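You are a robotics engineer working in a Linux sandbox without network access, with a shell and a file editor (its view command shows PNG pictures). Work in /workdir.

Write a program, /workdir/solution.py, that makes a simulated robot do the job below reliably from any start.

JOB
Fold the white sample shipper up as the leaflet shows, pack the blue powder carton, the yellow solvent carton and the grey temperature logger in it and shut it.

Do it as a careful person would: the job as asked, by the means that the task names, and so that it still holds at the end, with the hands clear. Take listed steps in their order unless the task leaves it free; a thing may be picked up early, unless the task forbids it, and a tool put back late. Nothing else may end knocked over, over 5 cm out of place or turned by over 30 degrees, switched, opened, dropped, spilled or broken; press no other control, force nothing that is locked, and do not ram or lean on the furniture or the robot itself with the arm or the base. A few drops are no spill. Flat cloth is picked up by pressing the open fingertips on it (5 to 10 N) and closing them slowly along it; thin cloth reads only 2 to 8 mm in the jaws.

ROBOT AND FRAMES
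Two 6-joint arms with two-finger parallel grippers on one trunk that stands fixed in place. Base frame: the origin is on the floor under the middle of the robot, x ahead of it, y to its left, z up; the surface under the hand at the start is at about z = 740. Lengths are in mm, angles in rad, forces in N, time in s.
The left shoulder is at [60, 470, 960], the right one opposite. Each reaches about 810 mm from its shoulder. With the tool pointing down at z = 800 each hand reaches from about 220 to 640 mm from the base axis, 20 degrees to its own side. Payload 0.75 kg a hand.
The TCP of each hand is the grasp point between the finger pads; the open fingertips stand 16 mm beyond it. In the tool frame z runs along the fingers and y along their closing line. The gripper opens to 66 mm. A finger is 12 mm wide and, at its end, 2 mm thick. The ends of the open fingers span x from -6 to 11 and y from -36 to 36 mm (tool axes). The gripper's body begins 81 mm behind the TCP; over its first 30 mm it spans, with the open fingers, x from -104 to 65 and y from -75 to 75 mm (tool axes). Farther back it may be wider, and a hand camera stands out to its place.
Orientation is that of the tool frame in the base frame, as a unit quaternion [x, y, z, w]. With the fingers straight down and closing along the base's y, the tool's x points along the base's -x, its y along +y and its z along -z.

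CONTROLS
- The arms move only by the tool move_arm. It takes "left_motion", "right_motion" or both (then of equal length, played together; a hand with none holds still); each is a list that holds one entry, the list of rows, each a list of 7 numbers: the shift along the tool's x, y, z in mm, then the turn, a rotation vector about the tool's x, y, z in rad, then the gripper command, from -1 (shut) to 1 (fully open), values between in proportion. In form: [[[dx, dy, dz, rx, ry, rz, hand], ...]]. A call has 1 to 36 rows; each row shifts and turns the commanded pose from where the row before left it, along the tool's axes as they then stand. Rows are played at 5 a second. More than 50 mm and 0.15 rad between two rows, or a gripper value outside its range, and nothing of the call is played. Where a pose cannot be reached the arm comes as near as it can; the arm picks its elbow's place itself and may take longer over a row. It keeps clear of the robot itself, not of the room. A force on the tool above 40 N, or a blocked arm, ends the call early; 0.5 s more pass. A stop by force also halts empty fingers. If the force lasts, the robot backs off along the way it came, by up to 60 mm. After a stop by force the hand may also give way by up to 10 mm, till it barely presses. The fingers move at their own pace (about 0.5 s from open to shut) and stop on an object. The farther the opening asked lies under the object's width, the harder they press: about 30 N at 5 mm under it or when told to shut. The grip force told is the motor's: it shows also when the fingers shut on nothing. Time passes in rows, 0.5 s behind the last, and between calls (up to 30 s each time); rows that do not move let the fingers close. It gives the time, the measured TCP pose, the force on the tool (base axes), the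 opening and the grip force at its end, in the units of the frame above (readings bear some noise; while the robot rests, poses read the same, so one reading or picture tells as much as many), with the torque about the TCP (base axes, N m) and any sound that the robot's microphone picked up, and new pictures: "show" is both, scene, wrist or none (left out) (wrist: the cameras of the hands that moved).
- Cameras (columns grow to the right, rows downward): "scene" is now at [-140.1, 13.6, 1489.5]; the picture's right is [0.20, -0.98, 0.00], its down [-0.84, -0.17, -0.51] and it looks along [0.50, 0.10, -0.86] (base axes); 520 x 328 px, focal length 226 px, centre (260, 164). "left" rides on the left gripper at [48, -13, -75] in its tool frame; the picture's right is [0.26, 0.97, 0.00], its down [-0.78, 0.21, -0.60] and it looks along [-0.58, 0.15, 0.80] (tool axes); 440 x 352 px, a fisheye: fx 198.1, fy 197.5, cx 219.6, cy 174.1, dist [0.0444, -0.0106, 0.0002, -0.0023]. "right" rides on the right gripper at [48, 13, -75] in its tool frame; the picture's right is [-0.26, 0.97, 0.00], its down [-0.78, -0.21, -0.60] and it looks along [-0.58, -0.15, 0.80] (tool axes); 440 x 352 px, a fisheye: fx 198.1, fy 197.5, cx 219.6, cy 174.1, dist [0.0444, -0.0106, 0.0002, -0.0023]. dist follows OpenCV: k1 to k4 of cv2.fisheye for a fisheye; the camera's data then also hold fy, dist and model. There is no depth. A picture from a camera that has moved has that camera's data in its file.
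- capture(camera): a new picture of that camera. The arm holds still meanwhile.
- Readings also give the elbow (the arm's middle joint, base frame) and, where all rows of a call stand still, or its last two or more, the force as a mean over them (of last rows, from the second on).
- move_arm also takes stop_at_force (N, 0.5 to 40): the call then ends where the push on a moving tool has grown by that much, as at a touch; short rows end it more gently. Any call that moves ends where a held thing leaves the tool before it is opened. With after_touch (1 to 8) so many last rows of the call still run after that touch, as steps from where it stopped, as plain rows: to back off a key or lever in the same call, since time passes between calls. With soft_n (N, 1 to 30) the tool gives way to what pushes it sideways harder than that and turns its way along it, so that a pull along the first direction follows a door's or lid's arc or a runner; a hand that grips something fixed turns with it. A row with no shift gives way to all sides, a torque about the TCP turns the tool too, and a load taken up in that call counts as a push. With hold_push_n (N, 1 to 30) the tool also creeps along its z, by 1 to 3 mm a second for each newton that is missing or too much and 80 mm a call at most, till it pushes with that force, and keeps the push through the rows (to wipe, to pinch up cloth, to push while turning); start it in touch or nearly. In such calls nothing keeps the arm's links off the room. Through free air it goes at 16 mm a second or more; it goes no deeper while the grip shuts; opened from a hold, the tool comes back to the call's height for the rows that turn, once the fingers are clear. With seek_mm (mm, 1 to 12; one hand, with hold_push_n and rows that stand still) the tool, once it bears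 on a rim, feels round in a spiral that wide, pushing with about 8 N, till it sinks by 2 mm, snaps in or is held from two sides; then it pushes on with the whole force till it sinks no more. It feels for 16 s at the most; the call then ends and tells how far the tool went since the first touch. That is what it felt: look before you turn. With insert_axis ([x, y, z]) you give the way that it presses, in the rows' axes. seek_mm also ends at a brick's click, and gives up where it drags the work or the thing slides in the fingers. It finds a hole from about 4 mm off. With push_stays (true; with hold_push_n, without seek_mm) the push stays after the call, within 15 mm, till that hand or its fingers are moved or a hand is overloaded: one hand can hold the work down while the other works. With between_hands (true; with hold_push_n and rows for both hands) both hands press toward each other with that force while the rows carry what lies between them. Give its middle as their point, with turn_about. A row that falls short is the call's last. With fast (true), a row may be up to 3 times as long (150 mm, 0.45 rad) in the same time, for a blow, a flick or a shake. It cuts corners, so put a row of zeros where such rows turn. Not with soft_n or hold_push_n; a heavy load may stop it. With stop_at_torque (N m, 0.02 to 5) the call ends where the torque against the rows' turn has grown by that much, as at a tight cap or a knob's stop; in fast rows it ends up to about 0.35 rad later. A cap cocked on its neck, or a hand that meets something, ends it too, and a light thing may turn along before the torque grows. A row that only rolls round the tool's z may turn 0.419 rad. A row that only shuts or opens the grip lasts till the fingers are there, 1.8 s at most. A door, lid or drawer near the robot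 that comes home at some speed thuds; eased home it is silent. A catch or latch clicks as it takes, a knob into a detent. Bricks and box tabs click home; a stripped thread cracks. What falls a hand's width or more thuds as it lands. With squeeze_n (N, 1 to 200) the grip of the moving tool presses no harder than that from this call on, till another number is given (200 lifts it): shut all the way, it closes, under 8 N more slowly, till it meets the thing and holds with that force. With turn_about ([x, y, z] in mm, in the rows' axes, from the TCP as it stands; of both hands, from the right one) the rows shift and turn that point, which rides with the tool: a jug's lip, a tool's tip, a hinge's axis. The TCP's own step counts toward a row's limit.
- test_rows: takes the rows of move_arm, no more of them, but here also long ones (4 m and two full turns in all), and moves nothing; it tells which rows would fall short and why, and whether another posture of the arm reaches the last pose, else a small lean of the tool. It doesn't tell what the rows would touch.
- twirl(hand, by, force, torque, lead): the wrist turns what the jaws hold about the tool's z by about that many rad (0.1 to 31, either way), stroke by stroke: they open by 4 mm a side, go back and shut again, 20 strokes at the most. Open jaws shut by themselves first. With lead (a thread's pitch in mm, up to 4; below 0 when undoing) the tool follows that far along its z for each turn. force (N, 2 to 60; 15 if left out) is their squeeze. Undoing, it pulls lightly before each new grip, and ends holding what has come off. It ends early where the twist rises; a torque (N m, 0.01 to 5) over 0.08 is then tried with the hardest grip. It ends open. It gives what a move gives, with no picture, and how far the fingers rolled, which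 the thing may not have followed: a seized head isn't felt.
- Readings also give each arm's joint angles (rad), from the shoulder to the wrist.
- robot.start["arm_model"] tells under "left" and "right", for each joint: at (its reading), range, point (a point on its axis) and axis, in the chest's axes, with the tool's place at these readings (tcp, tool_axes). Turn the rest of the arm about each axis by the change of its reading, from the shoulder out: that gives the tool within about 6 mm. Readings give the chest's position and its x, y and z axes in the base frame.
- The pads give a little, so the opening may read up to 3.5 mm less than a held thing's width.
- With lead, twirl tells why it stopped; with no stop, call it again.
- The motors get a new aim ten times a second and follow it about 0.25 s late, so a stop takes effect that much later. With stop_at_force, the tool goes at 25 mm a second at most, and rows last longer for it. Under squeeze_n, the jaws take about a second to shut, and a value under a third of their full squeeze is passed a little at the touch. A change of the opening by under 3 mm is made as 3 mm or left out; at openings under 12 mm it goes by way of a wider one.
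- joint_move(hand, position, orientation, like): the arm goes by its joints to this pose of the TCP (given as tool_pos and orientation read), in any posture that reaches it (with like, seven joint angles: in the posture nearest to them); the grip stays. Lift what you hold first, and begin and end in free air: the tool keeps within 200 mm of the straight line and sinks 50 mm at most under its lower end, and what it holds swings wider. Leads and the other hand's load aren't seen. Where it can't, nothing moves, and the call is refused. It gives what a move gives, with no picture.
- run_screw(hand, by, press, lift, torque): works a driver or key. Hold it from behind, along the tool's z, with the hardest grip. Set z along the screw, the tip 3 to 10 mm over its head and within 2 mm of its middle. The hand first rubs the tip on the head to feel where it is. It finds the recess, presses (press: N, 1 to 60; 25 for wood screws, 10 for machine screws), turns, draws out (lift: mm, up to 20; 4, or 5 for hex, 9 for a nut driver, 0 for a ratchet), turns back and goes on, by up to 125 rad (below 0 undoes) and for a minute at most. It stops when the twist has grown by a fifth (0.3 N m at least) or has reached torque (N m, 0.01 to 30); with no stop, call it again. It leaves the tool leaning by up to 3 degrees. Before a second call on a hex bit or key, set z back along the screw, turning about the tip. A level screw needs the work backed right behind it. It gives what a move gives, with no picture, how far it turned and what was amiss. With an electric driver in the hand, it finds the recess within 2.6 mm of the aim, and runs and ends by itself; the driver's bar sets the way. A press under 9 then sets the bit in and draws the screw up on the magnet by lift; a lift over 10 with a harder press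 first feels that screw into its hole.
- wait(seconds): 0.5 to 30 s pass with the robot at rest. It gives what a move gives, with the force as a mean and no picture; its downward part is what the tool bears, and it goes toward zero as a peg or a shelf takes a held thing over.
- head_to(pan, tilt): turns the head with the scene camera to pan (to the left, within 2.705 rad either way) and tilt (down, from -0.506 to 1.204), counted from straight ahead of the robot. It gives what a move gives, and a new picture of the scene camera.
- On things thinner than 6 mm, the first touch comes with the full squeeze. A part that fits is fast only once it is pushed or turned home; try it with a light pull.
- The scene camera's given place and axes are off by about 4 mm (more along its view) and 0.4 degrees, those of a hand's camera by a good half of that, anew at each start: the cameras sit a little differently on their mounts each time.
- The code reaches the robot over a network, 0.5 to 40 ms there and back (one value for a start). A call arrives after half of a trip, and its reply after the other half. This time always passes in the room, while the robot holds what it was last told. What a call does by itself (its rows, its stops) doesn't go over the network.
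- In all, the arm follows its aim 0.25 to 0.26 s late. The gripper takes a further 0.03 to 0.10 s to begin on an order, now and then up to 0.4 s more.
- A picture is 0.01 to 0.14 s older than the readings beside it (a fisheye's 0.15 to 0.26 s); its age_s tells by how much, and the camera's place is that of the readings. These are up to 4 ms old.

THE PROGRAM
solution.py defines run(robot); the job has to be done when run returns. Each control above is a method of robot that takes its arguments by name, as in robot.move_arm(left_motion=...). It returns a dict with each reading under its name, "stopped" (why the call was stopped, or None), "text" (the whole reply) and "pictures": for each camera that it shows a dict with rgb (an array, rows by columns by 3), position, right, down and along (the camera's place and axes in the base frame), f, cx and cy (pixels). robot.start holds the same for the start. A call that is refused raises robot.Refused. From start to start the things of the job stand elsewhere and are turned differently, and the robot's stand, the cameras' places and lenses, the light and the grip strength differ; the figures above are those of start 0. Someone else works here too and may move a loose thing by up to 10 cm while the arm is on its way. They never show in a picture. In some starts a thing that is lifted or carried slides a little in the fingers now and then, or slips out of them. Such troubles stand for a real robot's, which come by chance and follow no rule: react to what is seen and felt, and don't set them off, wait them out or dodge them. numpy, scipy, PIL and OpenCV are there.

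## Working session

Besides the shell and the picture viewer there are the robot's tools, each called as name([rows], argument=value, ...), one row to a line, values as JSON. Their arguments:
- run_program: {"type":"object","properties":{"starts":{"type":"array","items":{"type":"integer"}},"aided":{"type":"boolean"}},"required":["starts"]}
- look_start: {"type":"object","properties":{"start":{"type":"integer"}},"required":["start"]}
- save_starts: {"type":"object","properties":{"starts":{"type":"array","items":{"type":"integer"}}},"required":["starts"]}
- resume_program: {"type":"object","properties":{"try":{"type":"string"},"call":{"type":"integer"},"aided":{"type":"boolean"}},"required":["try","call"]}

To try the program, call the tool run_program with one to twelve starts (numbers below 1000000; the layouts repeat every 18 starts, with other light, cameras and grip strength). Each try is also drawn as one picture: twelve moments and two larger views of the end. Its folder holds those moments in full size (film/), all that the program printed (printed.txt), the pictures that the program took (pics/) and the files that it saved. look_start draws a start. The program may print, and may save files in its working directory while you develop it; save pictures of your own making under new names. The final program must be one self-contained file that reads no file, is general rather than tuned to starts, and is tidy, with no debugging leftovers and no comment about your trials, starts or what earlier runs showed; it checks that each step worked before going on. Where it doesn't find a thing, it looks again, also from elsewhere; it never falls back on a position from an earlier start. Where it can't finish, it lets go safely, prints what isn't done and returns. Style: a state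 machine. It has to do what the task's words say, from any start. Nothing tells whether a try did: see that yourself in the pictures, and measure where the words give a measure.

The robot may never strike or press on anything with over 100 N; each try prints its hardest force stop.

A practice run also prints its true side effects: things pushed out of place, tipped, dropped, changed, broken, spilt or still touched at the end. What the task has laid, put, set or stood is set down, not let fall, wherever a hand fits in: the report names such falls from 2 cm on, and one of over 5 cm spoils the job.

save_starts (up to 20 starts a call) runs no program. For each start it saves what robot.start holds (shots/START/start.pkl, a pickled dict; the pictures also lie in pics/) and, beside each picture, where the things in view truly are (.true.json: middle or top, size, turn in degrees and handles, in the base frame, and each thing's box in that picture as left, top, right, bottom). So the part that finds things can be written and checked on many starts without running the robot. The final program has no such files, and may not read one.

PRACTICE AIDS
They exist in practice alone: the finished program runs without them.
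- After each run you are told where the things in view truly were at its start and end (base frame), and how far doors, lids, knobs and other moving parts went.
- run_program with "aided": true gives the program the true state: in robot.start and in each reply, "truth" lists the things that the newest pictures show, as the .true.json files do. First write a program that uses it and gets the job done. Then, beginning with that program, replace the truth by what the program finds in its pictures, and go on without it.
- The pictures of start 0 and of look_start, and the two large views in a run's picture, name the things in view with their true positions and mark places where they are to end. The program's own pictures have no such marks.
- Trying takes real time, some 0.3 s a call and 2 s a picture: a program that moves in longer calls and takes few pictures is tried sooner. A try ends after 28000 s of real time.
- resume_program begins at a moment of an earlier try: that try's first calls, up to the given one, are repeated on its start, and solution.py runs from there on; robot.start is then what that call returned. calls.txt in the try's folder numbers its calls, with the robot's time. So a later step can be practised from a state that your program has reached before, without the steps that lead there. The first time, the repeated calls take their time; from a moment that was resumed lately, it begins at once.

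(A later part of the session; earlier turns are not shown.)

```bash
cd /workdir && cat fin/d_cell.py fin/e_ops.py
```

```text
# ---------------------------------------------------------------------------- looking and moving about

HEAD_PANS, HEAD_TILT = (0.1, -0.3, 0.5), 0.9
POSE_KEYS = ('x', 'y', 'yaw')


def sweep(*hinges):
    """Guesses that take these hinges through all their angles."""
    return [dict(zip(hinges, angles)) for angles in itertools.product(range(0, 91, 10), repeat=len(hinges))]


class Workcell:
    """What is known of the things on the table, and the looks and moves that all steps share."""

    def __init__(self, robot):
        self.rig = Rig(robot)
        self.left, self.right = self.rig.arms
        self.eyes = Eyes(robot.start)
        self.box = Body('shipper', SHIPPER, CARD)
        self.items = {}
        self.table = None

    def views(self, reply):
        return {camera: self.eyes.view(camera, picture) for camera, picture in reply['pictures'].items()}

    def look(self, *paths):
        """Play the paths, let the arms come to rest and take pictures."""
        length = max(len(path.steps) for path in paths) + 3
        return self.views(self.rig.play(*(path.pause(length - len(path.steps)) for path in paths), show='both'))

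    def overview(self, pan=HEAD_PANS[0]):
        return self.views(self.rig.call('head_to', pan=pan, tilt=HEAD_TILT))['scene']

    def vantage_views(self):
        """Views of the table from one place after another."""
        for pan in HEAD_PANS:
            yield self.overview(pan)
        for arm, x in itertools.product(self.rig.arms[::-1], (300, 450)):
            place = Pose((x, -270 * arm.sign, 960), pointing(110 * -arm.sign))
            view = self.look(self.route(arm, place))[arm.side]
            self.withdraw()
            yield view

    def best_fit(self, views, guesses):
        """Fit the shipper to the views from the likeliest guesses at some of its hinges, and keep the best fit.

        The first guess stands unless another is clearly better. Gives the numbers of edge points
        that speak for the result and against it.
        """
        views, trials = list(views.values()), []
        agreement = lambda box, guess=None: np.sum([Outline(view, box, guess).agreement(view) for view in views], 0)
        others = guesses[1:]
        if len(others) > 3:
            others = sorted(others, key=lambda guess: agreement(self.box, guess) @ [-1, 1])[:3]
        for guess in [guesses[0], *others]:
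            box = self.box.copy()
            box.loosen(('x', 'y'), 4)
            box.loosen(['yaw'], 2)
            box.loosen(box.hinges, 0.5)
            box.expect(guess, 6)
            matched, against = self.eyes.fit(box, views), agreement(box)[1]
            trials.append((matched - 2 * against - 8 * bool(trials), matched, against, box))
        _, matched, against, self.box = max(trials, key=lambda trial: trial[0])
        return matched, against

    def track(self, views, guesses=({},)):
        """Follow the shipper in new views, which have to bear it out."""
        before = self.box
        matched, against = self.best_fit(views, guesses)
        if matched < 25 or against > 6 + matched / 12:
            self.box = before
            raise Setback('the shipper is not as it was expected')

    def find_box(self, view, reach, turn):
        """Search for the shipper within a reach and a turn of where it was expected."""
        found = search(view, self.box, self.box['yaw'] + np.arange(-turn, turn + 1, 5), grid(reach, 6))
        if not found or found[0][0] < 10:
            raise Setback('the shipper is not to be seen')
        self.box.expect(dict(zip(POSE_KEYS, found[0][1:])), 6)
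        self.best_fit({view.camera: view}, [{}])

    def inspect(self, *groups):
        """Look at the shipper with every camera, and choose afresh from each group of guesses."""
        views = {}
        for arm in self.rig.arms:
            for pose in self.viewpoints(arm, 1):
                views[arm.side] = self.look(self.route(arm, pose, OPEN))[arm.side]
                self.withdraw()
        views['scene'] = self.overview()
        for guesses in groups:
            self.best_fit(views, [{hinge: self.box[hinge] for hinge in guesses[0]}, *guesses])
        self.track(views)

    def find_items(self, names):
        """Find these items on the table, looking from elsewhere for those that do not show."""
        missing, others = list(names), [self.box]
        for view in self.vantage_views():
            for name in list(missing):
                item = make_item(name)
                if find_item(view, item, self.table, others):
                    self.items[name] = item
                    others.append(item)
                    missing.remove(name)
            if not missing:
                return
        raise Setback(f'the {missing[0]} is not to be seen')

    def tray_round(self, item):
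        """The pose of the tray if the item is in it, else None."""
        inside = (abs(self.box.pose.inverse() @ item.pose.p)[:2] < [85, 58]).all()
        return self.box.pose if inside and self.box['front wall'] > 60 else None

    def viewpoints(self, arm, count):
        """Poses, as unlike each other as can be, from which a hand's camera sees the blank."""
        middle, mount = self.box.pose @ BLANK_MIDDLE, self.eyes.mounts[arm.side]
        home, obstacles, options = bearing(shoulder(arm.side) - middle), self.obstacles(arm), []
        leans = [(0, 0)] + [25 * level(home + turn)[:2] for turn in (-90, 0, 90, 180)]
        for distance, turn, lean in itertools.product((230, 310, 400, 480), range(-105, 106, 35), leans):
            R = pointing(home + turn, lean)
            pose = Pose(middle - R @ (mount.R[:, 2] * distance + mount.p), R)
            try:
                q = arm.solve(pose)
            except Unreachable:
                continue
            if pose.p[2] > TABLE + 90 and arm.clearance(q, OPEN, obstacles) > 40:
                options.append((distance, q, pose))
        options = [option for option in options if option[0] <= options[min(len(options) - 1, 30)][0]]
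        chosen = options[:1]
        while len(chosen) < min(count, len(options)):
            chosen.append(max(options, key=lambda option: min(
                np.linalg.norm((option[1] - other[1]) * [3, 2, 2, 1, 1, 0.5]) for other in chosen)))
        return [pose for _, _, pose in sorted(chosen, key=lambda option: option[1][5])]

    def calibrate(self, count):
        """Learn the errors of joints and cameras from views of the flat blank."""
        views = []
        for arm in self.rig.arms:
            for pose in self.viewpoints(arm, count):
                reply = self.rig.play(self.route(arm, pose, OPEN).pause(3), show='wrist')
                views.append(self.views(reply)[arm.side])
            self.withdraw()
        before, scene = self.box.pose, self.overview()
        self.track({'scene': scene})
        if max(self.box.pose.distance(before)) > 5:
            raise Setback('the blank has moved')
        views = [view for view in views if align(view, self.box)]
        self.box.expect({key: self.box[key] for key in POSE_KEYS}, 20)
        self.eyes.fit(self.box, [scene] + views, (14, 10, 6, 3, 2, 2), learn=True)
        self.take_offsets()

    def take_offsets(self):
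        for arm in self.rig.arms:
            arm.offsets = self.eyes.joint_offsets(arm.side)

    def feel(self, arm, height, beside=0):
        """Learn from a fingertip that rests on a surface of known height."""
        tool, corners = self.rig.tool(arm), cuboid((0, 10), (beside - 1, beside + 1), (16,))
        lowest = corners[(tool @ corners)[:, 2].argmin()]
        miss = TABLE + height - (tool @ lowest)[2]
        if abs(miss) < 10:
            self.eyes.learn_height(arm.side, arm.jacobian(self.rig.joints(arm), lowest)[2] * RAD, miss)
            self.take_offsets()

    def obstacles(self, arm, besides=None):
        other = self.left if arm is self.right else self.right
        things = [item.points() for name, item in self.items.items() if name != besides]
        raised = self.box.points()
        return np.vstack([other.points(), self.table.wall, raised[raised[:, 2] > TABLE + 6], *things])

    def route(self, arm, goal, width=None):
        """A free path through the air."""
        start, obstacles, best = arm.path().pose, self.obstacles(arm), (0, None)
        width = arm.width if width is None else width
        detours = [[], [goal.shifted(60 * UP)], [start.shifted(60 * UP)], [start.shifted(60 * UP), goal.shifted(60 * UP)],
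                   [Pose(goal @ [0, 0, -70], goal.R)], [start.shifted(130 * UP), goal.shifted(130 * UP)],
                   [arm.rest], [start.shifted(60 * UP), arm.rest, Pose(goal @ [0, 0, -70], goal.R)]]
        at_ends = min(arm.clearance(q, width, obstacles) for q in (arm.q, arm.solve(goal)))
        for detour in detours:
            path = arm.path().grip(width)
            try:
                for pose in detour + [goal]:
                    path.swing(pose)
            except Unreachable:
                continue
            gap = path.gaps(obstacles).min()
            if gap >= min(20, at_ends - 1):
                return path
            best = max(best, (gap, path), key=lambda entry: entry[0])
        if best[1] is None:
            raise Unreachable(f'the {arm.side} hand has no free way to {goal.p.round()}')
        return best[1]

    def withdraw(self):
        """Take both hands to their places of rest."""
        away = [arm for arm in self.rig.arms if max(arm.path().pose.distance(arm.rest)) > 30]
        if away:
            self.rig.play(*(self.route(arm, arm.rest) for arm in away))

    def over(self, point, heading, lean=(0, 0), beside=0):
        """A pose with the fingers down, given in the box frame."""
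        return self.box.pose @ tips_at(point, pointing(heading, lean), beside)

    def hold_down(self, arm, spot, heading, lean, push=20):
        """Press the card on the table with the shut fingertips."""
        at = lambda height: self.over((*spot, height), heading, lean)
        self.track(self.look(self.route(arm, at(70), 0)))
        self.rig.play(arm.path().line(at(15)).line(at(CARD), 6).press(-push * UP), squeeze_n=200)

    def lift_off(self, *arms):
        self.rig.play(*(arm.path().press(NO_FORCE, 2).back(60) for arm in arms))
# ---------------------------------------------------------------------------- handling card and items

SPRING_BACK = 0.6
SETTING_TIME = 8
RIM_Y, RIM_Z = -55.6, 46.0


class SideWall:
    """Raises a side wall off the table, with the outer finger of an open hand on its far edge.

    The edge is too thin to get under, so the finger first grips it by friction and lifts it as far
    as it will go. That leaves a gap, and the next pass takes the wall all the way over.
    """

    LENGTH, WIDTH, SQUEEZE, CREASE_TORQUE, Y, UPRIGHT = 43.5, 46, 4, 100, 15, 81

    def __init__(self, cell, arm):
        self.cell, self.rig, self.arm = cell, cell.rig, arm
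        self.panel, self.floor = arm.side + ' side', 0.0

    def finger(self, out, up, width=WIDTH, lean=8):
        """The pose with the outer fingertip so far out from the crease and above the table."""
        sign = self.arm.sign
        return self.cell.over((sign * (86.5 + out), self.Y, self.floor + up), -90, (sign * lean, 0), -sign * width / 2)

    def force(self, angle, inward, around):
        """A force along the wall toward its crease, and round the crease."""
        out = self.arm.sign * level(self.cell.box['yaw'])
        return around * (UP * cos(angle) - out * sin(angle)) - inward * (out * cos(angle) + UP * sin(angle))

    def bite(self):
        """Set the finger on the table and close it against the edge."""
        edge, beside = self.LENGTH * cos(self.cell.box[self.panel]), -self.arm.sign * (self.WIDTH / 2 + 1)
        path = self.arm.path().grip(self.WIDTH).line(self.finger(edge + 7, 12)).line(self.finger(edge + 7, -1), 4)
        self.rig.play(path.press(-2 * UP, 2), squeeze_n=200)
        self.cell.feel(self.arm, 0, beside)
        self.floor = (self.rig.tool(self.arm) @ (TIP + [0, beside, 0]))[2] - TABLE
        path = self.arm.path().grip(0).line(self.finger(edge + 1, 0), 2, self.force(0, 2 * self.SQUEEZE, -2.5))
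        self.rig.play(path.pause(2), squeeze_n=self.SQUEEZE)

    def lift(self):
        path = self.arm.path().ease(UP, 3)
        for angle in (1, 3, 7, 13, 21, 30, 38, 45):
            around = self.CREASE_TORQUE / self.LENGTH * min(1, angle / 8) * max(0, 1 - angle / 40)
            path.line(self.finger(self.LENGTH * cos(angle), self.LENGTH * sin(angle)),
                      force=self.force(0, 2 * self.SQUEEZE, around))
        self.rig.play(path.pause(8))
        self.rig.play(self.arm.path().grip(OPEN).press(NO_FORCE, 2), squeeze_n=200)

    def behind(self, angle, gap=0, overlap=10):
        """The pose with the outer finger behind the wall, reaching a little beyond its edge."""
        lean = np.interp(angle, (30, 75), (12, 25))
        slope = max(angle, 90 - lean)
        out = self.LENGTH * cos(angle) + CARD / 2 * sin(angle) - overlap * cos(slope) + gap
        up = self.LENGTH * sin(angle) + CARD / 2 * (1 - cos(angle)) - overlap * sin(slope)
        return self.finger(out, max(up, 1.5), self.opening(angle), lean)

    @staticmethod
    def opening(angle):
        return np.interp(angle, (50, 90), (40, 20))

    def turn_over(self, top=147):
        start, push = self.cell.box[self.panel], self.CREASE_TORQUE / (self.LENGTH - 10)
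        path = self.arm.path().grip(self.opening(start)).line(self.behind(start, 12), 14)
        path.line(self.behind(start), 4, self.force(0, 3, 0))
        for angle in steps_to(start, top, 7):
            path.grip(self.opening(angle)).line(self.behind(angle), force=self.force(angle, 3 * max(0, 1 - angle / 65), push))
        self.rig.play(path, squeeze_n=200)
        self.rig.wait(SETTING_TIME)
        path, rest = self.arm.path(), SPRING_BACK * top
        for angle in steps_to(top, rest - 20, 14):
            path.grip(self.opening(angle))
            path.line(self.behind(angle), force=self.force(angle, 0, push * max(0, angle - rest) / (top - rest)))
        self.rig.play(path)

    def work(self):
        """Make passes until the wall stands."""
        cell, hover = self.cell, lambda: self.finger(self.LENGTH + 7, 55)
        cell.track(cell.look(cell.route(self.arm, hover(), self.WIDTH)))
        for _ in range(7):
            if cell.box[self.panel] > self.UPRIGHT:
                return
            if cell.box[self.panel] < 14:
                self.bite()
                self.lift()
                angles = (0, 14, 28, 42)
            else:
                self.turn_over()
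                cell.box.expect({f'{self.arm.side} {end} ear': -10 for end in ('front', 'back')}, 8)
                angles = (86, 60, 35, 15)
            views = cell.look(self.arm.path().grip(self.WIDTH).line(hover()))
            cell.track(views, [{self.panel: angle} for angle in angles])
        if cell.box[self.panel] < self.UPRIGHT - 10:
            raise Setback(f'the {self.panel} stays down')


class Pinch:
    """A grip on a panel by its faces: where, which way the fingers point on the blank, and which is on top."""

    def __init__(self, cell, arm, panel, spot, way, flip, depth=0):
        self.cell, self.arm, self.panel, self.depth = cell, arm, panel, depth
        axes = np.array([np.cross(UP * flip, level(way)), UP * flip, level(way)]).T
        self.grip = tips_at((*spot, CARD / 2) + depth * level(way), axes)

    def pose(self, changes=None):
        return self.cell.box.frames(changes)[self.panel] @ self.grip

    def check(self):
        if not 0.8 < self.cell.rig.opening(self.arm) < 5:
            raise Setback(f'the {self.panel} is not between the fingers')

    def take(self, width, posture=None, carried=None):
        """Slide the open fingers over the panel and shut them.

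        `posture` gives angles to which the fingers bring some hinges as they shut, and `carried` is
        how the box is held off the table.
        """
        cell, arm, moved = self.cell, self.arm, carried or Pose()
        astride = lambda back: moved @ Pose(self.pose().p, self.pose(posture).R) @ Pose((0, 0, -back))
        route = cell.route(arm, astride(45 + self.depth), width)
        if carried:
            cell.rig.play(route)
        else:
            cell.track(cell.look(route))
        path = arm.path().line(astride(0), 12).grip(0).line(moved @ self.pose(posture), 4)
        cell.rig.play(path.pause(4), squeeze_n=200)
        cell.box.expect(posture or {}, 3)
        self.check()

    def release(self):
        """Open, draw back and look."""
        return self.cell.look(self.arm.path().grip(20, 3).back(45 + self.depth))

    def fold(self, top, posture):
        """Bend the panel far over till its crease has set, and let it go at its new rest."""
        cell, path = self.cell, self.arm.path()
        start, rest = cell.box[self.panel], SPRING_BACK * top
        path.line(self.pose(posture), 6)
        for angle in steps_to(start, top, 6):
            path.line(self.pose({**posture, self.panel: angle}))
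        cell.rig.play(path)
        cell.rig.wait(SETTING_TIME)
        self.check()
        path = self.arm.path()
        for angle in steps_to(top, rest - 4, 6):
            path.line(self.pose({**posture, self.panel: angle}))
        cell.rig.play(path)
        cell.box.expect({self.panel: rest - 2}, 3)
        cell.box.loosen(posture, 4)
        cell.track(self.release(), [{self.panel: angle} for angle in (rest - 2, rest - 30, start)])


class Carry:
    """Takes an item by its long faces and sets it down at the first of some goals that can be reached."""

    LEANS = (0, 15, -15, 30, -30, 40, -40, 50, -50)

    def __init__(self, cell, arm, item, goals, height):
        self.cell, self.arm, self.item, self.height = cell, arm, item, height
        self.obstacles, self.across = cell.obstacles(arm, item.name), ITEM_SIZES[item.name][1]
        depth = min(12, item.thickness - 12)
        for lean, self.width, heading in itertools.product(self.LEANS, (60, 46), (0, 180)):
            self.grip = tips_at((-10 * sin(lean), 0, depth + 5 * abs(sin(lean))), pointing(heading, (lean, 0)))
            if self.possible(self.descent):
                for self.goal in goals:
                    if self.possible(lambda path: self.retreat(self.transfer(path))):
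                        return
        raise Unreachable(f'the {arm.side} hand cannot move the {item.name}')

    def hover(self):
        return self.item.pose @ self.grip @ Pose((0, 0, -60))

    def possible(self, plan):
        try:
            path = self.arm.path().swing(self.hover())
            del path.steps[:]
            return plan(path).gaps(self.obstacles).min() > 0.5
        except Unreachable:
            return False

    def descent(self, path):
        return path.grip(self.width).line(self.hover()).line(self.item.pose @ self.grip, 14).pause(1)

    def transfer(self, path):
        above = lambda pose: Pose((*pose.p[:2], TABLE + self.height), pose.R) @ self.grip
        path.grip(self.across + 5).line(above(self.item.pose), 16).line(above(self.goal), 30)
        return path.line(self.goal @ self.grip, 12).pause(1)

    def retreat(self, path):
        return path.grip(self.across + 5, 3).back(60)

    def gripped(self):
        return abs(self.cell.rig.opening(self.arm) + 1.5 - self.across) < 5

    def run(self):
        cell, rig, arm, item = self.cell, self.cell.rig, self.arm, self.item
        view, yaw = cell.look(cell.route(arm, self.hover(), self.width))[arm.side], item['yaw']
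        if match_item(view, item, 21, cell.tray_round(item)) < 0.35:
            raise Setback(f'the {item.name} is not where it was')
        item.state['yaw'] = yaw + wrap(item['yaw'] - yaw, 180)
        rig.play(self.descent(arm.path()).grip(0, 5), squeeze_n=200)
        if not self.gripped():
            raise Setback(f'the {item.name} is not between the fingers')
        path = self.transfer(arm.path())
        path.steps = [(q, 0, force, lead) for q, _, force, lead in path.steps]
        try:
            rig.play(path)
        except Setback:
            if self.gripped():
                rig.set_down(arm)
            raise
        if not self.gripped():
            raise Setback(f'the {item.name} has slipped out')
        item.put(self.goal)
        return cell.look(self.retreat(arm.path()))
```

```bash
cd /workdir && cat fin/a_geo.py fin/c_arm.py
```

```text
"""Fold the sample shipper, pack the two cartons and the logger in it and shut it.

Lengths are in mm, angles in degrees and forces in N. The box frame has its origin under the
middle of the shipper's base, x along the long side and y toward the lid.
"""
import collections
import contextlib
import copy
import enum
import functools
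import itertools

import cv2
import numpy as np
from scipy.spatial import ConvexHull
from scipy.spatial.transform import Rotation

TABLE = 740.0
CARD = 2.9
UP = np.array([0.0, 0.0, 1.0])
RAD = np.pi / 180


# ---------------------------------------------------------------------------- geometry

def sin(angle):
    return np.sin(angle * RAD)


def cos(angle):
    return np.cos(angle * RAD)


def bearing(vector):
    return np.arctan2(vector[1], vector[0]) / RAD


def wrap(angle, period=360):
    return (angle + period / 2) % period - period / 2


def level(angle):
    """The horizontal unit vector with this bearing."""
    return np.array([cos(angle), sin(angle), 0.0])


def unit(vectors):
    return vectors / (np.linalg.norm(vectors, axis=-1, keepdims=True) + 1e-9)


def rot(vector):
    """Rotation matrix of a rotation vector."""
    return cv2.Rodrigues(np.asarray(vector, float) * RAD)[0]


def rotvec(matrix):
    return Rotation.from_matrix(matrix).as_rotvec() / RAD


def rx(angle):
    return rot([angle, 0, 0])


def ry(angle):
    return rot([0, angle, 0])


def rz(angle):
    return rot([0, 0, angle])


class Pose:
    """A rigid transform; `pose @ x` applies it to another pose or to points."""

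    def __init__(self, p=(0, 0, 0), R=np.eye(3)):
        self.p, self.R = np.array(p, float), R

    def __matmul__(self, other):
        if isinstance(other, Pose):
            return Pose(self @ other.p, self.R @ other.R)
        return np.asarray(other, float) @ self.R.T + self.p

    def inverse(self):
        return Pose(-self.p @ self.R, self.R.T)

    def shifted(self, shift):
        return Pose(self.p + shift, self.R)

    def toward(self, other, part):
        turn = rotvec(self.R.T @ other.R)
        return Pose(self.p + (other.p - self.p) * part, self.R @ rot(turn * part))

    def distance(self, other):
        """Length of the shift and size of the turn that lead to the other pose."""
        return np.linalg.norm(other.p - self.p), np.linalg.norm(rotvec(self.R.T @ other.R))


def about(point, R):
    """The turn R about a point."""
    return Pose(point - R @ np.asarray(point, float), R)


def on_table(x, y, yaw):
    return Pose((x, y, TABLE), rz(yaw))


# ---------------------------------------------------------------------------- kinematics

SIGN = {'left': -1.0, 'right': 1.0}
JOINT_LOW = np.array([-173.0, -102.0, 29.0, -173.0, 8.0, -173.0])
JOINT_HIGH = np.array([173.0, 68.3, 176.0, 173.0, 124.0, 173.0])
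UPPER_ARM, FOREARM, HAND = np.array([60.0, 0.0, 300.0]), 300.0, 199.7


def shoulder(side):
    return np.array([60.0, -470.0 * SIGN[side], 960.0])


def chain(side, q):
    """The tool's pose, the joints' axes and a point on each axis."""
    sign, origin = SIGN[side], shoulder(side)
    waist = rz(sign * q[0])
    upper = waist @ ry(q[1])
    lower = upper @ ry(q[2])
    rolled = lower @ rz(sign * q[3])
    bent = rolled @ ry(q[4])
    elbow = origin + upper @ UPPER_ARM
    wrist = elbow + lower[:, 2] * FOREARM
    axes = np.array([sign * UP, waist[:, 1], waist[:, 1], sign * lower[:, 2], rolled[:, 1], sign * bent[:, 2]])
    tool = Pose(wrist + bent[:, 2] * HAND, bent @ rz(sign * q[5]))
    return tool, axes, np.array([origin, origin, elbow, wrist, wrist, wrist])


def forward(side, q):
    return chain(side, q)[0]


def inverse(side, tool):
    """Joint angles with the elbow up, or None where the wrist is too far away."""
    sign, upper = SIGN[side], np.linalg.norm(UPPER_ARM)
    wrist = tool.p - tool.R[:, 2] * HAND - shoulder(side)
    bend_cos = (wrist @ wrist - upper ** 2 - FOREARM ** 2) / (2 * upper * FOREARM)
    if abs(bend_cos) > 1:
        return None
    bend, crank = np.arccos(bend_cos) / RAD, bearing(UPPER_ARM[::-2])
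    lift = bearing([wrist[2], np.hypot(*wrist[:2])]) - bearing([upper + FOREARM * bend_cos, FOREARM * sin(bend)])
    rest = (rz(bearing(wrist)) @ ry(lift + bend)).T @ tool.R
    return np.array([sign * bearing(wrist), lift - crank, bend + crank, sign * bearing(rest[:, 2]),
                     np.arccos(np.clip(rest[2, 2], -1, 1)) / RAD, sign * bearing([-rest[2, 0], rest[2, 1]])])


def read_tool(reply, side):
    return Pose(reply[side + '_tool_pos'], Rotation.from_quat(reply[side + '_orientation']).as_matrix())


# ---------------------------------------------------------------------------- the things

def symmetric(half):
    return half + mirrored(half)


def mirrored(outline):
    return [(-x, y) for x, y in outline[::-1]]


SIDE = [(86.5, -55.7), (130, -55.7), (130, 55.7), (86.5, 55.7)]
FRONT_EAR = [(90, -111), (118.5, -111), (128.1, -91.7), (128.1, -55.6), (90, -55.6)]
BACK_EAR = [(90, 55.8), (128.1, 55.8), (128.1, 85.4), (118.2, 105.6), (90, 105.6)]
WING = [(81.9, 108.2), (91.4, 110.7), (98.1, 116.1), (106.6, 126.7), (117.5, 146.5), (117.5, 189.7), (81.9, 203.2)]
INNER_WALL = [(31, -149.9), (32, -152.9), (63, -152.9), (64, -149.9), (81.4, -149.9), (84.2, -108.8)]

# panel: its parent, a point on its crease, the way it points when flat, its outline when flat
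SHIPPER = {
    'base': (None, (0, 0), (0, 0), symmetric([(86.5, -59), (86.5, 59)])),
    'left side': ('base', (-86.5, 0), (-1, 0), mirrored(SIDE)),
    'right side': ('base', (86.5, 0), (1, 0), SIDE),
    'left front ear': ('left side', (0, -55.6), (0, -1), mirrored(FRONT_EAR)),
    'right front ear': ('right side', (0, -55.6), (0, -1), FRONT_EAR),
    'left back ear': ('left side', (0, 55.8), (0, 1), mirrored(BACK_EAR)),
    'right back ear': ('right side', (0, 55.8), (0, 1), BACK_EAR),
    'front wall': ('base', (0, -59), (0, -1), symmetric([(88.3, -102), (88.3, -59)])),
    'wall top': ('front wall', (0, -102), (0, -1), symmetric([(84.5, -108.8), (84.5, -102)])),
    'inner wall': ('wall top', (0, -108.8), (0, -1), symmetric(INNER_WALL)),
    'back wall': ('base', (0, 59), (0, 1), symmetric([(87, 59), (87, 102.2)])),
    'lid': ('back wall', (0, 102.2), (0, 1), symmetric([(83, 102.2), (83, 210.2)])),
    'left wing': ('lid', (-81.9, 0), (-1, 0), mirrored(WING)),
    'right wing': ('lid', (81.9, 0), (1, 0), WING),
    'flap': ('lid', (0, 210.2), (0, 1), symmetric([(77.7, 210.2), (65.9, 244.9)])),
}
BLANK_MIDDLE = np.array([0.0, 46.0, 0.0])
ITEM_SIZES = {'blue carton': (58, 32, 31), 'yellow carton': (58, 32, 31), 'logger': (62, 34, 18)}


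class Body:
    """A tree of hinged flat panels on the table; `state` holds x, y, yaw and the hinge angles."""

    def __init__(self, name, panels, thickness):
        self.name, self.panels, self.thickness = name, panels, thickness
        self.hinges = [panel for panel in panels if panels[panel][0]]
        self.state = dict.fromkeys(['x', 'y', 'yaw'] + self.hinges, 0.0)
        self.doubt = dict.fromkeys(self.state, 0.05)
        self.rims = {panel: self._rim(panel) for panel in panels}
        self.stencils = {panel: self._stencil(panel) for panel in panels}

    def _rim(self, panel, spacing=5):
        """Points along a panel's outline, its direction there, and whether it is a cut edge."""
        outline = np.array([(x, y, 0) for x, y in self.panels[panel][3]], float)
        points, ways = [], []
        for start, end in zip(outline, np.roll(outline, -1, 0)):
            count = int(np.linalg.norm(end - start) / spacing)
            points += [start + (end - start) * (k + 0.5) / count for k in range(count)]
            ways += [unit(end - start)] * count
        points, cut = np.array(points), np.ones(len(points), bool)
        for hinge in self.hinges:
            parent, point, way, _ = self.panels[hinge]
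            if panel in (hinge, parent):
                cut &= abs((points[:, :2] - point) @ way) > 1.5
        return points, np.array(ways), cut

    def _stencil(self, panel):
        """The panel as a mask with one pixel to the mm, and the place of its first pixel."""
        outline = np.array(self.panels[panel][3], float)
        corner = outline.min(0) - 2
        mask = np.zeros((np.ptp(outline, axis=0)[::-1] + 5).astype(int), np.uint8)
        cv2.fillPoly(mask, [((outline - corner) * 8).astype(np.int32)], 1, shift=3)
        return mask.astype(np.float32), corner

    def __getitem__(self, key):
        return self.state[key]

    def copy(self):
        twin = copy.copy(self)
        twin.state, twin.doubt = dict(self.state), dict(self.doubt)
        return twin

    def expect(self, values, doubt):
        """Take these values as the best guess, with a standard deviation."""
        self.state.update(values)
        self.doubt.update(dict.fromkeys(values, doubt))

    def loosen(self, keys, slack):
        for key in keys:
            self.doubt[key] = np.hypot(self.doubt[key], slack)

    @property
    def pose(self):
        return on_table(self['x'], self['y'], self['yaw'])

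    def put(self, pose):
        self.state.update(x=pose.p[0], y=pose.p[1], yaw=bearing(pose.R[:, 0]))

    def crease(self, panel):
        """A point and the axis of a panel's hinge when flat."""
        _, point, way, _ = self.panels[panel]
        return np.array([*point, self.thickness / 2]), np.array([way[1], -way[0], 0.0])

    def frames(self, changes=None):
        """For each panel, the transform from the flat blank to the robot's base frame."""
        state = {**self.state, **(changes or {})}
        frames = {}
        for panel, (parent, *_) in self.panels.items():
            if parent is None:
                frames[panel] = on_table(state['x'], state['y'], state['yaw'])
            else:
                point, axis = self.crease(panel)
                frames[panel] = frames[parent] @ about(point, rot(axis * state[panel]))
        return frames

    def carries(self, hinge, panel):
        return panel is not None and (panel == hinge or self.carries(hinge, self.panels[panel][0]))

    def points(self, changes=None):
        """Points all over the panels, in the base frame."""
        frames, clouds = self.frames(changes), []
        for panel, (mask, corner) in self.stencils.items():
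            rim, inside = self.rims[panel][0], np.argwhere(mask[6::12, 6::12])[:, ::-1] * 12 + 6 + corner
            top = np.vstack([rim, np.c_[inside, np.zeros(len(inside))]]) + UP * self.thickness
            clouds.append(frames[panel] @ np.vstack([rim, top]))
        return np.vstack(clouds)


def make_item(name):
    length, width, height = ITEM_SIZES[name]
    outline = symmetric([(length / 2, -width / 2), (length / 2, width / 2)])
    return Body(name, {'base': (None, (0, 0), (0, 0), outline)}, height)

# ---------------------------------------------------------------------------- the arms

OPEN = 66.0
TIP = np.array([5.0, 0.0, 16.0])
PLATE_EDGE, PLATE_TOP = 185.0, 832.0
NO_FORCE = np.zeros(3)
ROWS_PER_CALL = 36


class Setback(Exception):
    """A step has not worked."""


class Unreachable(Setback):
    """A planned motion is beyond the arm, or its way is not free."""


def pointing(heading, lean=(0, 0)):
    """Fingers down, the tool's x toward the heading, and the wrist leaning toward x and y."""
    return rot([-lean[1], lean[0], 0]) @ rz(heading) @ np.diag([1.0, -1.0, -1.0])


def tips_at(point, R, beside=0):
    """The tool pose that has the fingertips' middle, or a spot beside it on the closing line, at a point."""
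    return Pose(np.asarray(point) - R @ (TIP + [0, beside, 0]), R)


def steps_to(first, last, step):
    """Evenly spaced values that lead from the first to the last, without the first."""
    return np.linspace(first, last, max(1, int(np.ceil(abs(last - first) / step))) + 1)[1:]


def cuboid(xs, ys, zs):
    return np.array(list(itertools.product(xs, ys, zs)), float)


@functools.lru_cache(maxsize=None)
def hand_shape(width):
    """The gripper in its tool frame: the faces of its convex parts, and points all over them."""
    finger = np.vstack([cuboid((0, 10), (0, 2), (16,)), cuboid((-26, 28), (0, 28), (-55,)),
                        cuboid((-22, 20), (4, 26), (-80,))]) + [0, width / 2, 0]
    parts = [finger, finger * [1, -1, 1],
             cuboid((-18, 15), (-75, 75), (-103, -80)), cuboid((-35, 22), (-28, 28), (-215, -95)),
             cuboid((-104, -35), (-22, 22), (-142, -97)), cuboid((15, 64), (-24, 24), (-96, -70))]
    between = np.array([a + (b - a) * k / 8 for part in parts for a, b in itertools.combinations(part, 2)
                        for k in range(1, 8)])
    between = between[np.unique((between / 14).round(), axis=0, return_index=True)[1]]
    return [np.unique(ConvexHull(part).equations.round(4), axis=0) for part in parts], np.vstack(parts + [between])


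class Arm:
    """One arm's planned state, and the commands that get its soft, sticky joints there.

    Joint angles are kept as they would read; `offsets` lead from them to the true angles.
    """

    STIFFNESS = np.array([146, 250, 230, 60, 100, 10.4]) * RAD
    SAG = np.array([0, 0.19, 0.12, 1.0, 0.4, 0])
    DRY_FRICTION = np.array([0.13, 0.38, 0.36, 0.1, 0.2, 0.1])
    LOAD_FRICTION = np.array([0, 0.105, 0, 0, 0, 0])

    def __init__(self, side):
        self.side, self.sign = side, SIGN[side]
        self.offsets, self.slip = np.zeros(6), np.zeros(6)
        self.q = self.command = None
        self.width, self.force = OPEN, NO_FORCE
        self.rest = Pose((290, -450 * self.sign, 1000), pointing(180))

    def path(self):
        return Path(self)

    def pose_at(self, q):
        return forward(self.side, q + self.offsets)

    def solve(self, pose):
        q = inverse(self.side, pose)
        if q is None or (q - self.offsets < JOINT_LOW).any() or (q - self.offsets > JOINT_HIGH).any():
            raise Unreachable(f'the {self.side} arm does not reach {pose.p.round()}')
        return q - self.offsets

    def jacobian(self, q, point=TIP):
        """How a point of the tool moves, and how the tool turns, with each joint (per radian)."""
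        tool, axes, origins = chain(self.side, q + self.offsets)
        return np.vstack([np.cross(axes, tool @ point - origins).T, axes.T])

    def points(self):
        """Points all over the hand and the forearm."""
        tool, _, origins = chain(self.side, self.q + self.offsets)
        forearm = np.linspace(origins[2], origins[3], 15)[:, None] + cuboid(*[(-22, 22)] * 3)
        return np.vstack([tool @ hand_shape(2 * round(self.width / 2))[1], forearm.reshape(-1, 3)])

    def clearance(self, q, width, points):
        """The gap between the hand or forearm and these points, the robot's plate or the table."""
        tool, _, origins = chain(self.side, q + self.offsets)
        faces, own = hand_shape(2 * round(width / 2))
        placed = tool @ own
        gaps = [np.maximum(placed[:, 0] - PLATE_EDGE, placed[:, 2] - PLATE_TOP).min() + 10,
                placed[own[:, 2] < -50, 2].min() - TABLE]
        local = tool.inverse() @ points
        local = local[np.linalg.norm(local - [0, 0, -100], axis=1) < 190]
        gaps += [(local @ part[:, :3].T + part[:, 3]).max(1).min(initial=60) for part in faces]
        way = unit(origins[3] - origins[2])
        nearest = origins[2] + np.clip((points - origins[2]) @ way, 0, FOREARM)[:, None] * way
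        return min(*gaps, np.linalg.norm(points - nearest, axis=1).min(initial=100) - 35)

    def aim(self, q, force, lead):
        """The pose to command so that the arm stands at q and its fingertips exert the force."""
        self.slip = np.clip(self.slip + lead + (q - self.q) / 0.1, -1, 1)
        self.q, self.force = q, force
        tool, axes, origins = chain(self.side, q)
        masses = ((1, origins[1:3].mean(0), 0.8), (2, origins[2:4].mean(0), 0.7), (5, origins[3] + tool.R[:, 2] * 70, 0.9))
        weight = sum(np.cross(axes, centre - origins)[:, 2] * (np.arange(6) <= link) * mass
                     for link, centre, mass in masses) * -9.81e-3
        push = force @ self.jacobian(q)[:3] / 1000
        friction = self.slip * (self.DRY_FRICTION + self.LOAD_FRICTION * abs(weight - push))
        return forward(self.side, q - self.SAG * weight + push / self.STIFFNESS + friction)

    def row(self, target, width):
        step = self.command.inverse() @ target
        self.command, self.width = target, width
        return [float(value) for value in (*step.p, *rotvec(step.R) * RAD, 2 * width / OPEN - 1)]


class Path:
    """A motion of one arm, built up row by row: joint angles, opening and force at the fingertips."""

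    def __init__(self, arm):
        self.arm, self.q, self.width, self.force = arm, arm.q, arm.width, arm.force
        self.steps = []

    @property
    def pose(self):
        return self.arm.pose_at(self.q)

    def _add(self, q, lead=0):
        self.q = q
        self.steps.append((q, self.width, self.force, lead))

    def to(self, pose, force=None):
        """One row to a pose close by."""
        q = self.arm.solve(pose)
        if abs(q - self.q).max() > 60:
            raise Unreachable(f'the {self.arm.side} wrist would flip over')
        self.force = self.force if force is None else np.array(force, float)
        self._add(q)
        return self

    def line(self, pose, step=25, force=None):
        start, first = self.pose, self.force
        shift, turn = start.distance(pose)
        for part in steps_to(0, 1, 1 / max(shift / step, turn / min(6.3, 0.57 * step), 1)):
            self.to(start.toward(pose, part), None if force is None else first + (force - first) * part)
        return self

    def by(self, shift, step=25):
        return self.line(self.pose.shifted(shift), step)

    def back(self, distance):
        """Withdraw along the fingers."""
        return self.by(-distance * self.pose.R[:, 2])

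    def swing(self, pose):
        """Go to a pose by the joints."""
        start, goal = self.q, self.arm.solve(pose)
        poses = [self.arm.pose_at(q) for q in np.linspace(start, goal, 9)]
        pace = (np.array([a.distance(b) for a, b in zip(poses, poses[1:])]) / [40, 7.8]).max()
        for part in steps_to(0, 1, 1 / max(8 * pace, 1)):
            self._add(start + (goal - start) * part)
        return self

    def grip(self, width, rows=0):
        self.width = width
        return self.pause(rows)

    def press(self, force, rows=3):
        for value in np.linspace(self.force, force, rows + 1)[1:]:
            self.force = value
            self._add(self.q)
        return self

    def ease(self, way, rows):
        """Take up the joints' friction for a motion that will set off this way."""
        lead = np.sign(np.linalg.solve(self.arm.jacobian(self.q), [*way, 0, 0, 0]).round(5)) * 2 / rows
        for _ in range(rows):
            self._add(self.q, lead)
        return self

    def pause(self, rows):
        for _ in range(rows):
            self._add(self.q)
        return self

    def gaps(self, points):
        return np.array([self.arm.clearance(q, width, points) for q, width, _, _ in self.steps])


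class Rig:
    """Plays paths on the robot and keeps its newest readings."""

    def __init__(self, robot):
        self.robot, self.reply, self.clicks = robot, robot.start, 0
        self.left, self.right = self.arms = Arm('left'), Arm('right')

    def call(self, name, **arguments):
        try:
            reply = getattr(self.robot, name)(**arguments)
        except self.robot.Refused as refusal:
            raise Unreachable(str(refusal)) from None
        self.reply = {**self.reply, **reply}
        self.clicks += sum(line.count('click') for line in reply['text'].splitlines() if line.startswith('heard'))
        return reply

    def joints(self, arm):
        return np.delete(self.reply[arm.side + '_joint angles'], 2) / RAD

    def tool(self, arm):
        """Where the tool truly is, by the readings."""
        return arm.pose_at(self.joints(arm))

    def opening(self, arm):
        return self.reply[arm.side + '_width']

    def settle(self, arm, pose):
        """Go to a pose in free air by the robot's own planner, which makes the commanded pose known."""
        like = np.insert(arm.solve(pose), 2, 0) * RAD
        self.call('joint_move', hand=arm.side, position=pose.p.tolist(),
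                  orientation=Rotation.from_matrix(pose.R).as_quat().tolist(), like=like.tolist())
        arm.command, arm.q, arm.force, arm.slip = pose, self.joints(arm), NO_FORCE, np.zeros(6)

    def regain(self, arm, width):
        """After a move that ended early: set the opening, draw back from wherever the hand is, and settle."""
        tool, grip = read_tool(self.reply, arm.side), 2 * width / OPEN - 1
        away = unit(tool.R[2] - UP) * 15 * (tool.p[2] < TABLE + 190)
        rows = [[0, 0, 0, 0, 0, 0, grip]] * 4 + [[*away.tolist(), 0, 0, 0, grip]] * 5
        self.call('move_arm', squeeze_n=200, **{arm.side + '_motion': [rows]})
        arm.width = width
        try:
            self.settle(arm, read_tool(self.reply, arm.side).shifted(12 * UP))
        except Unreachable:
            self.settle(arm, arm.rest)

    def set_down(self, arm):
        """Lower what a hand holds until it touches."""
        tool = read_tool(self.reply, arm.side)
        rows = [[*(-5 * tool.R[2]).tolist(), 0, 0, 0, -1]] * int(np.clip((tool.p[2] - TABLE - 20) / 5, 1, ROWS_PER_CALL))
        self.call('move_arm', stop_at_force=15, **{arm.side + '_motion': [rows]})

    def play(self, *paths, show='none', **options):
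        length = max(len(path.steps) for path in paths)
        motions = {path.arm.side + '_motion': [] for path in paths}
        for steps in zip(*(path.pause(length - len(path.steps)).steps for path in paths)):
            moves = [(path.arm, path.arm.command, path.arm.aim(q, force, lead), width)
                     for path, (q, width, force, lead) in zip(paths, steps)]
            pieces = int((np.array([start.distance(end) for _, start, end, _ in moves]) / [49, 8.5]).max()) + 1
            for (arm, start, end, width), rows in zip(moves, motions.values()):
                rows += [arm.row(start.toward(end, (k + 1) / pieces), width) for k in range(pieces)]
        while rows:
            part = {name: [rows[:ROWS_PER_CALL]] for name, rows in motions.items()}
            for rows in motions.values():
                del rows[:ROWS_PER_CALL]
            reply = self.call('move_arm', show='none' if rows else show, **options, **part)
            short = [line for line in reply['text'].splitlines() if 'out of reach' in line]
            if reply['stopped'] or short:
                raise Setback(f"a move ended early: {reply['stopped'] or short[0]}")
        return reply

    def wait(self, seconds):
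        self.call('wait', seconds=seconds)
```

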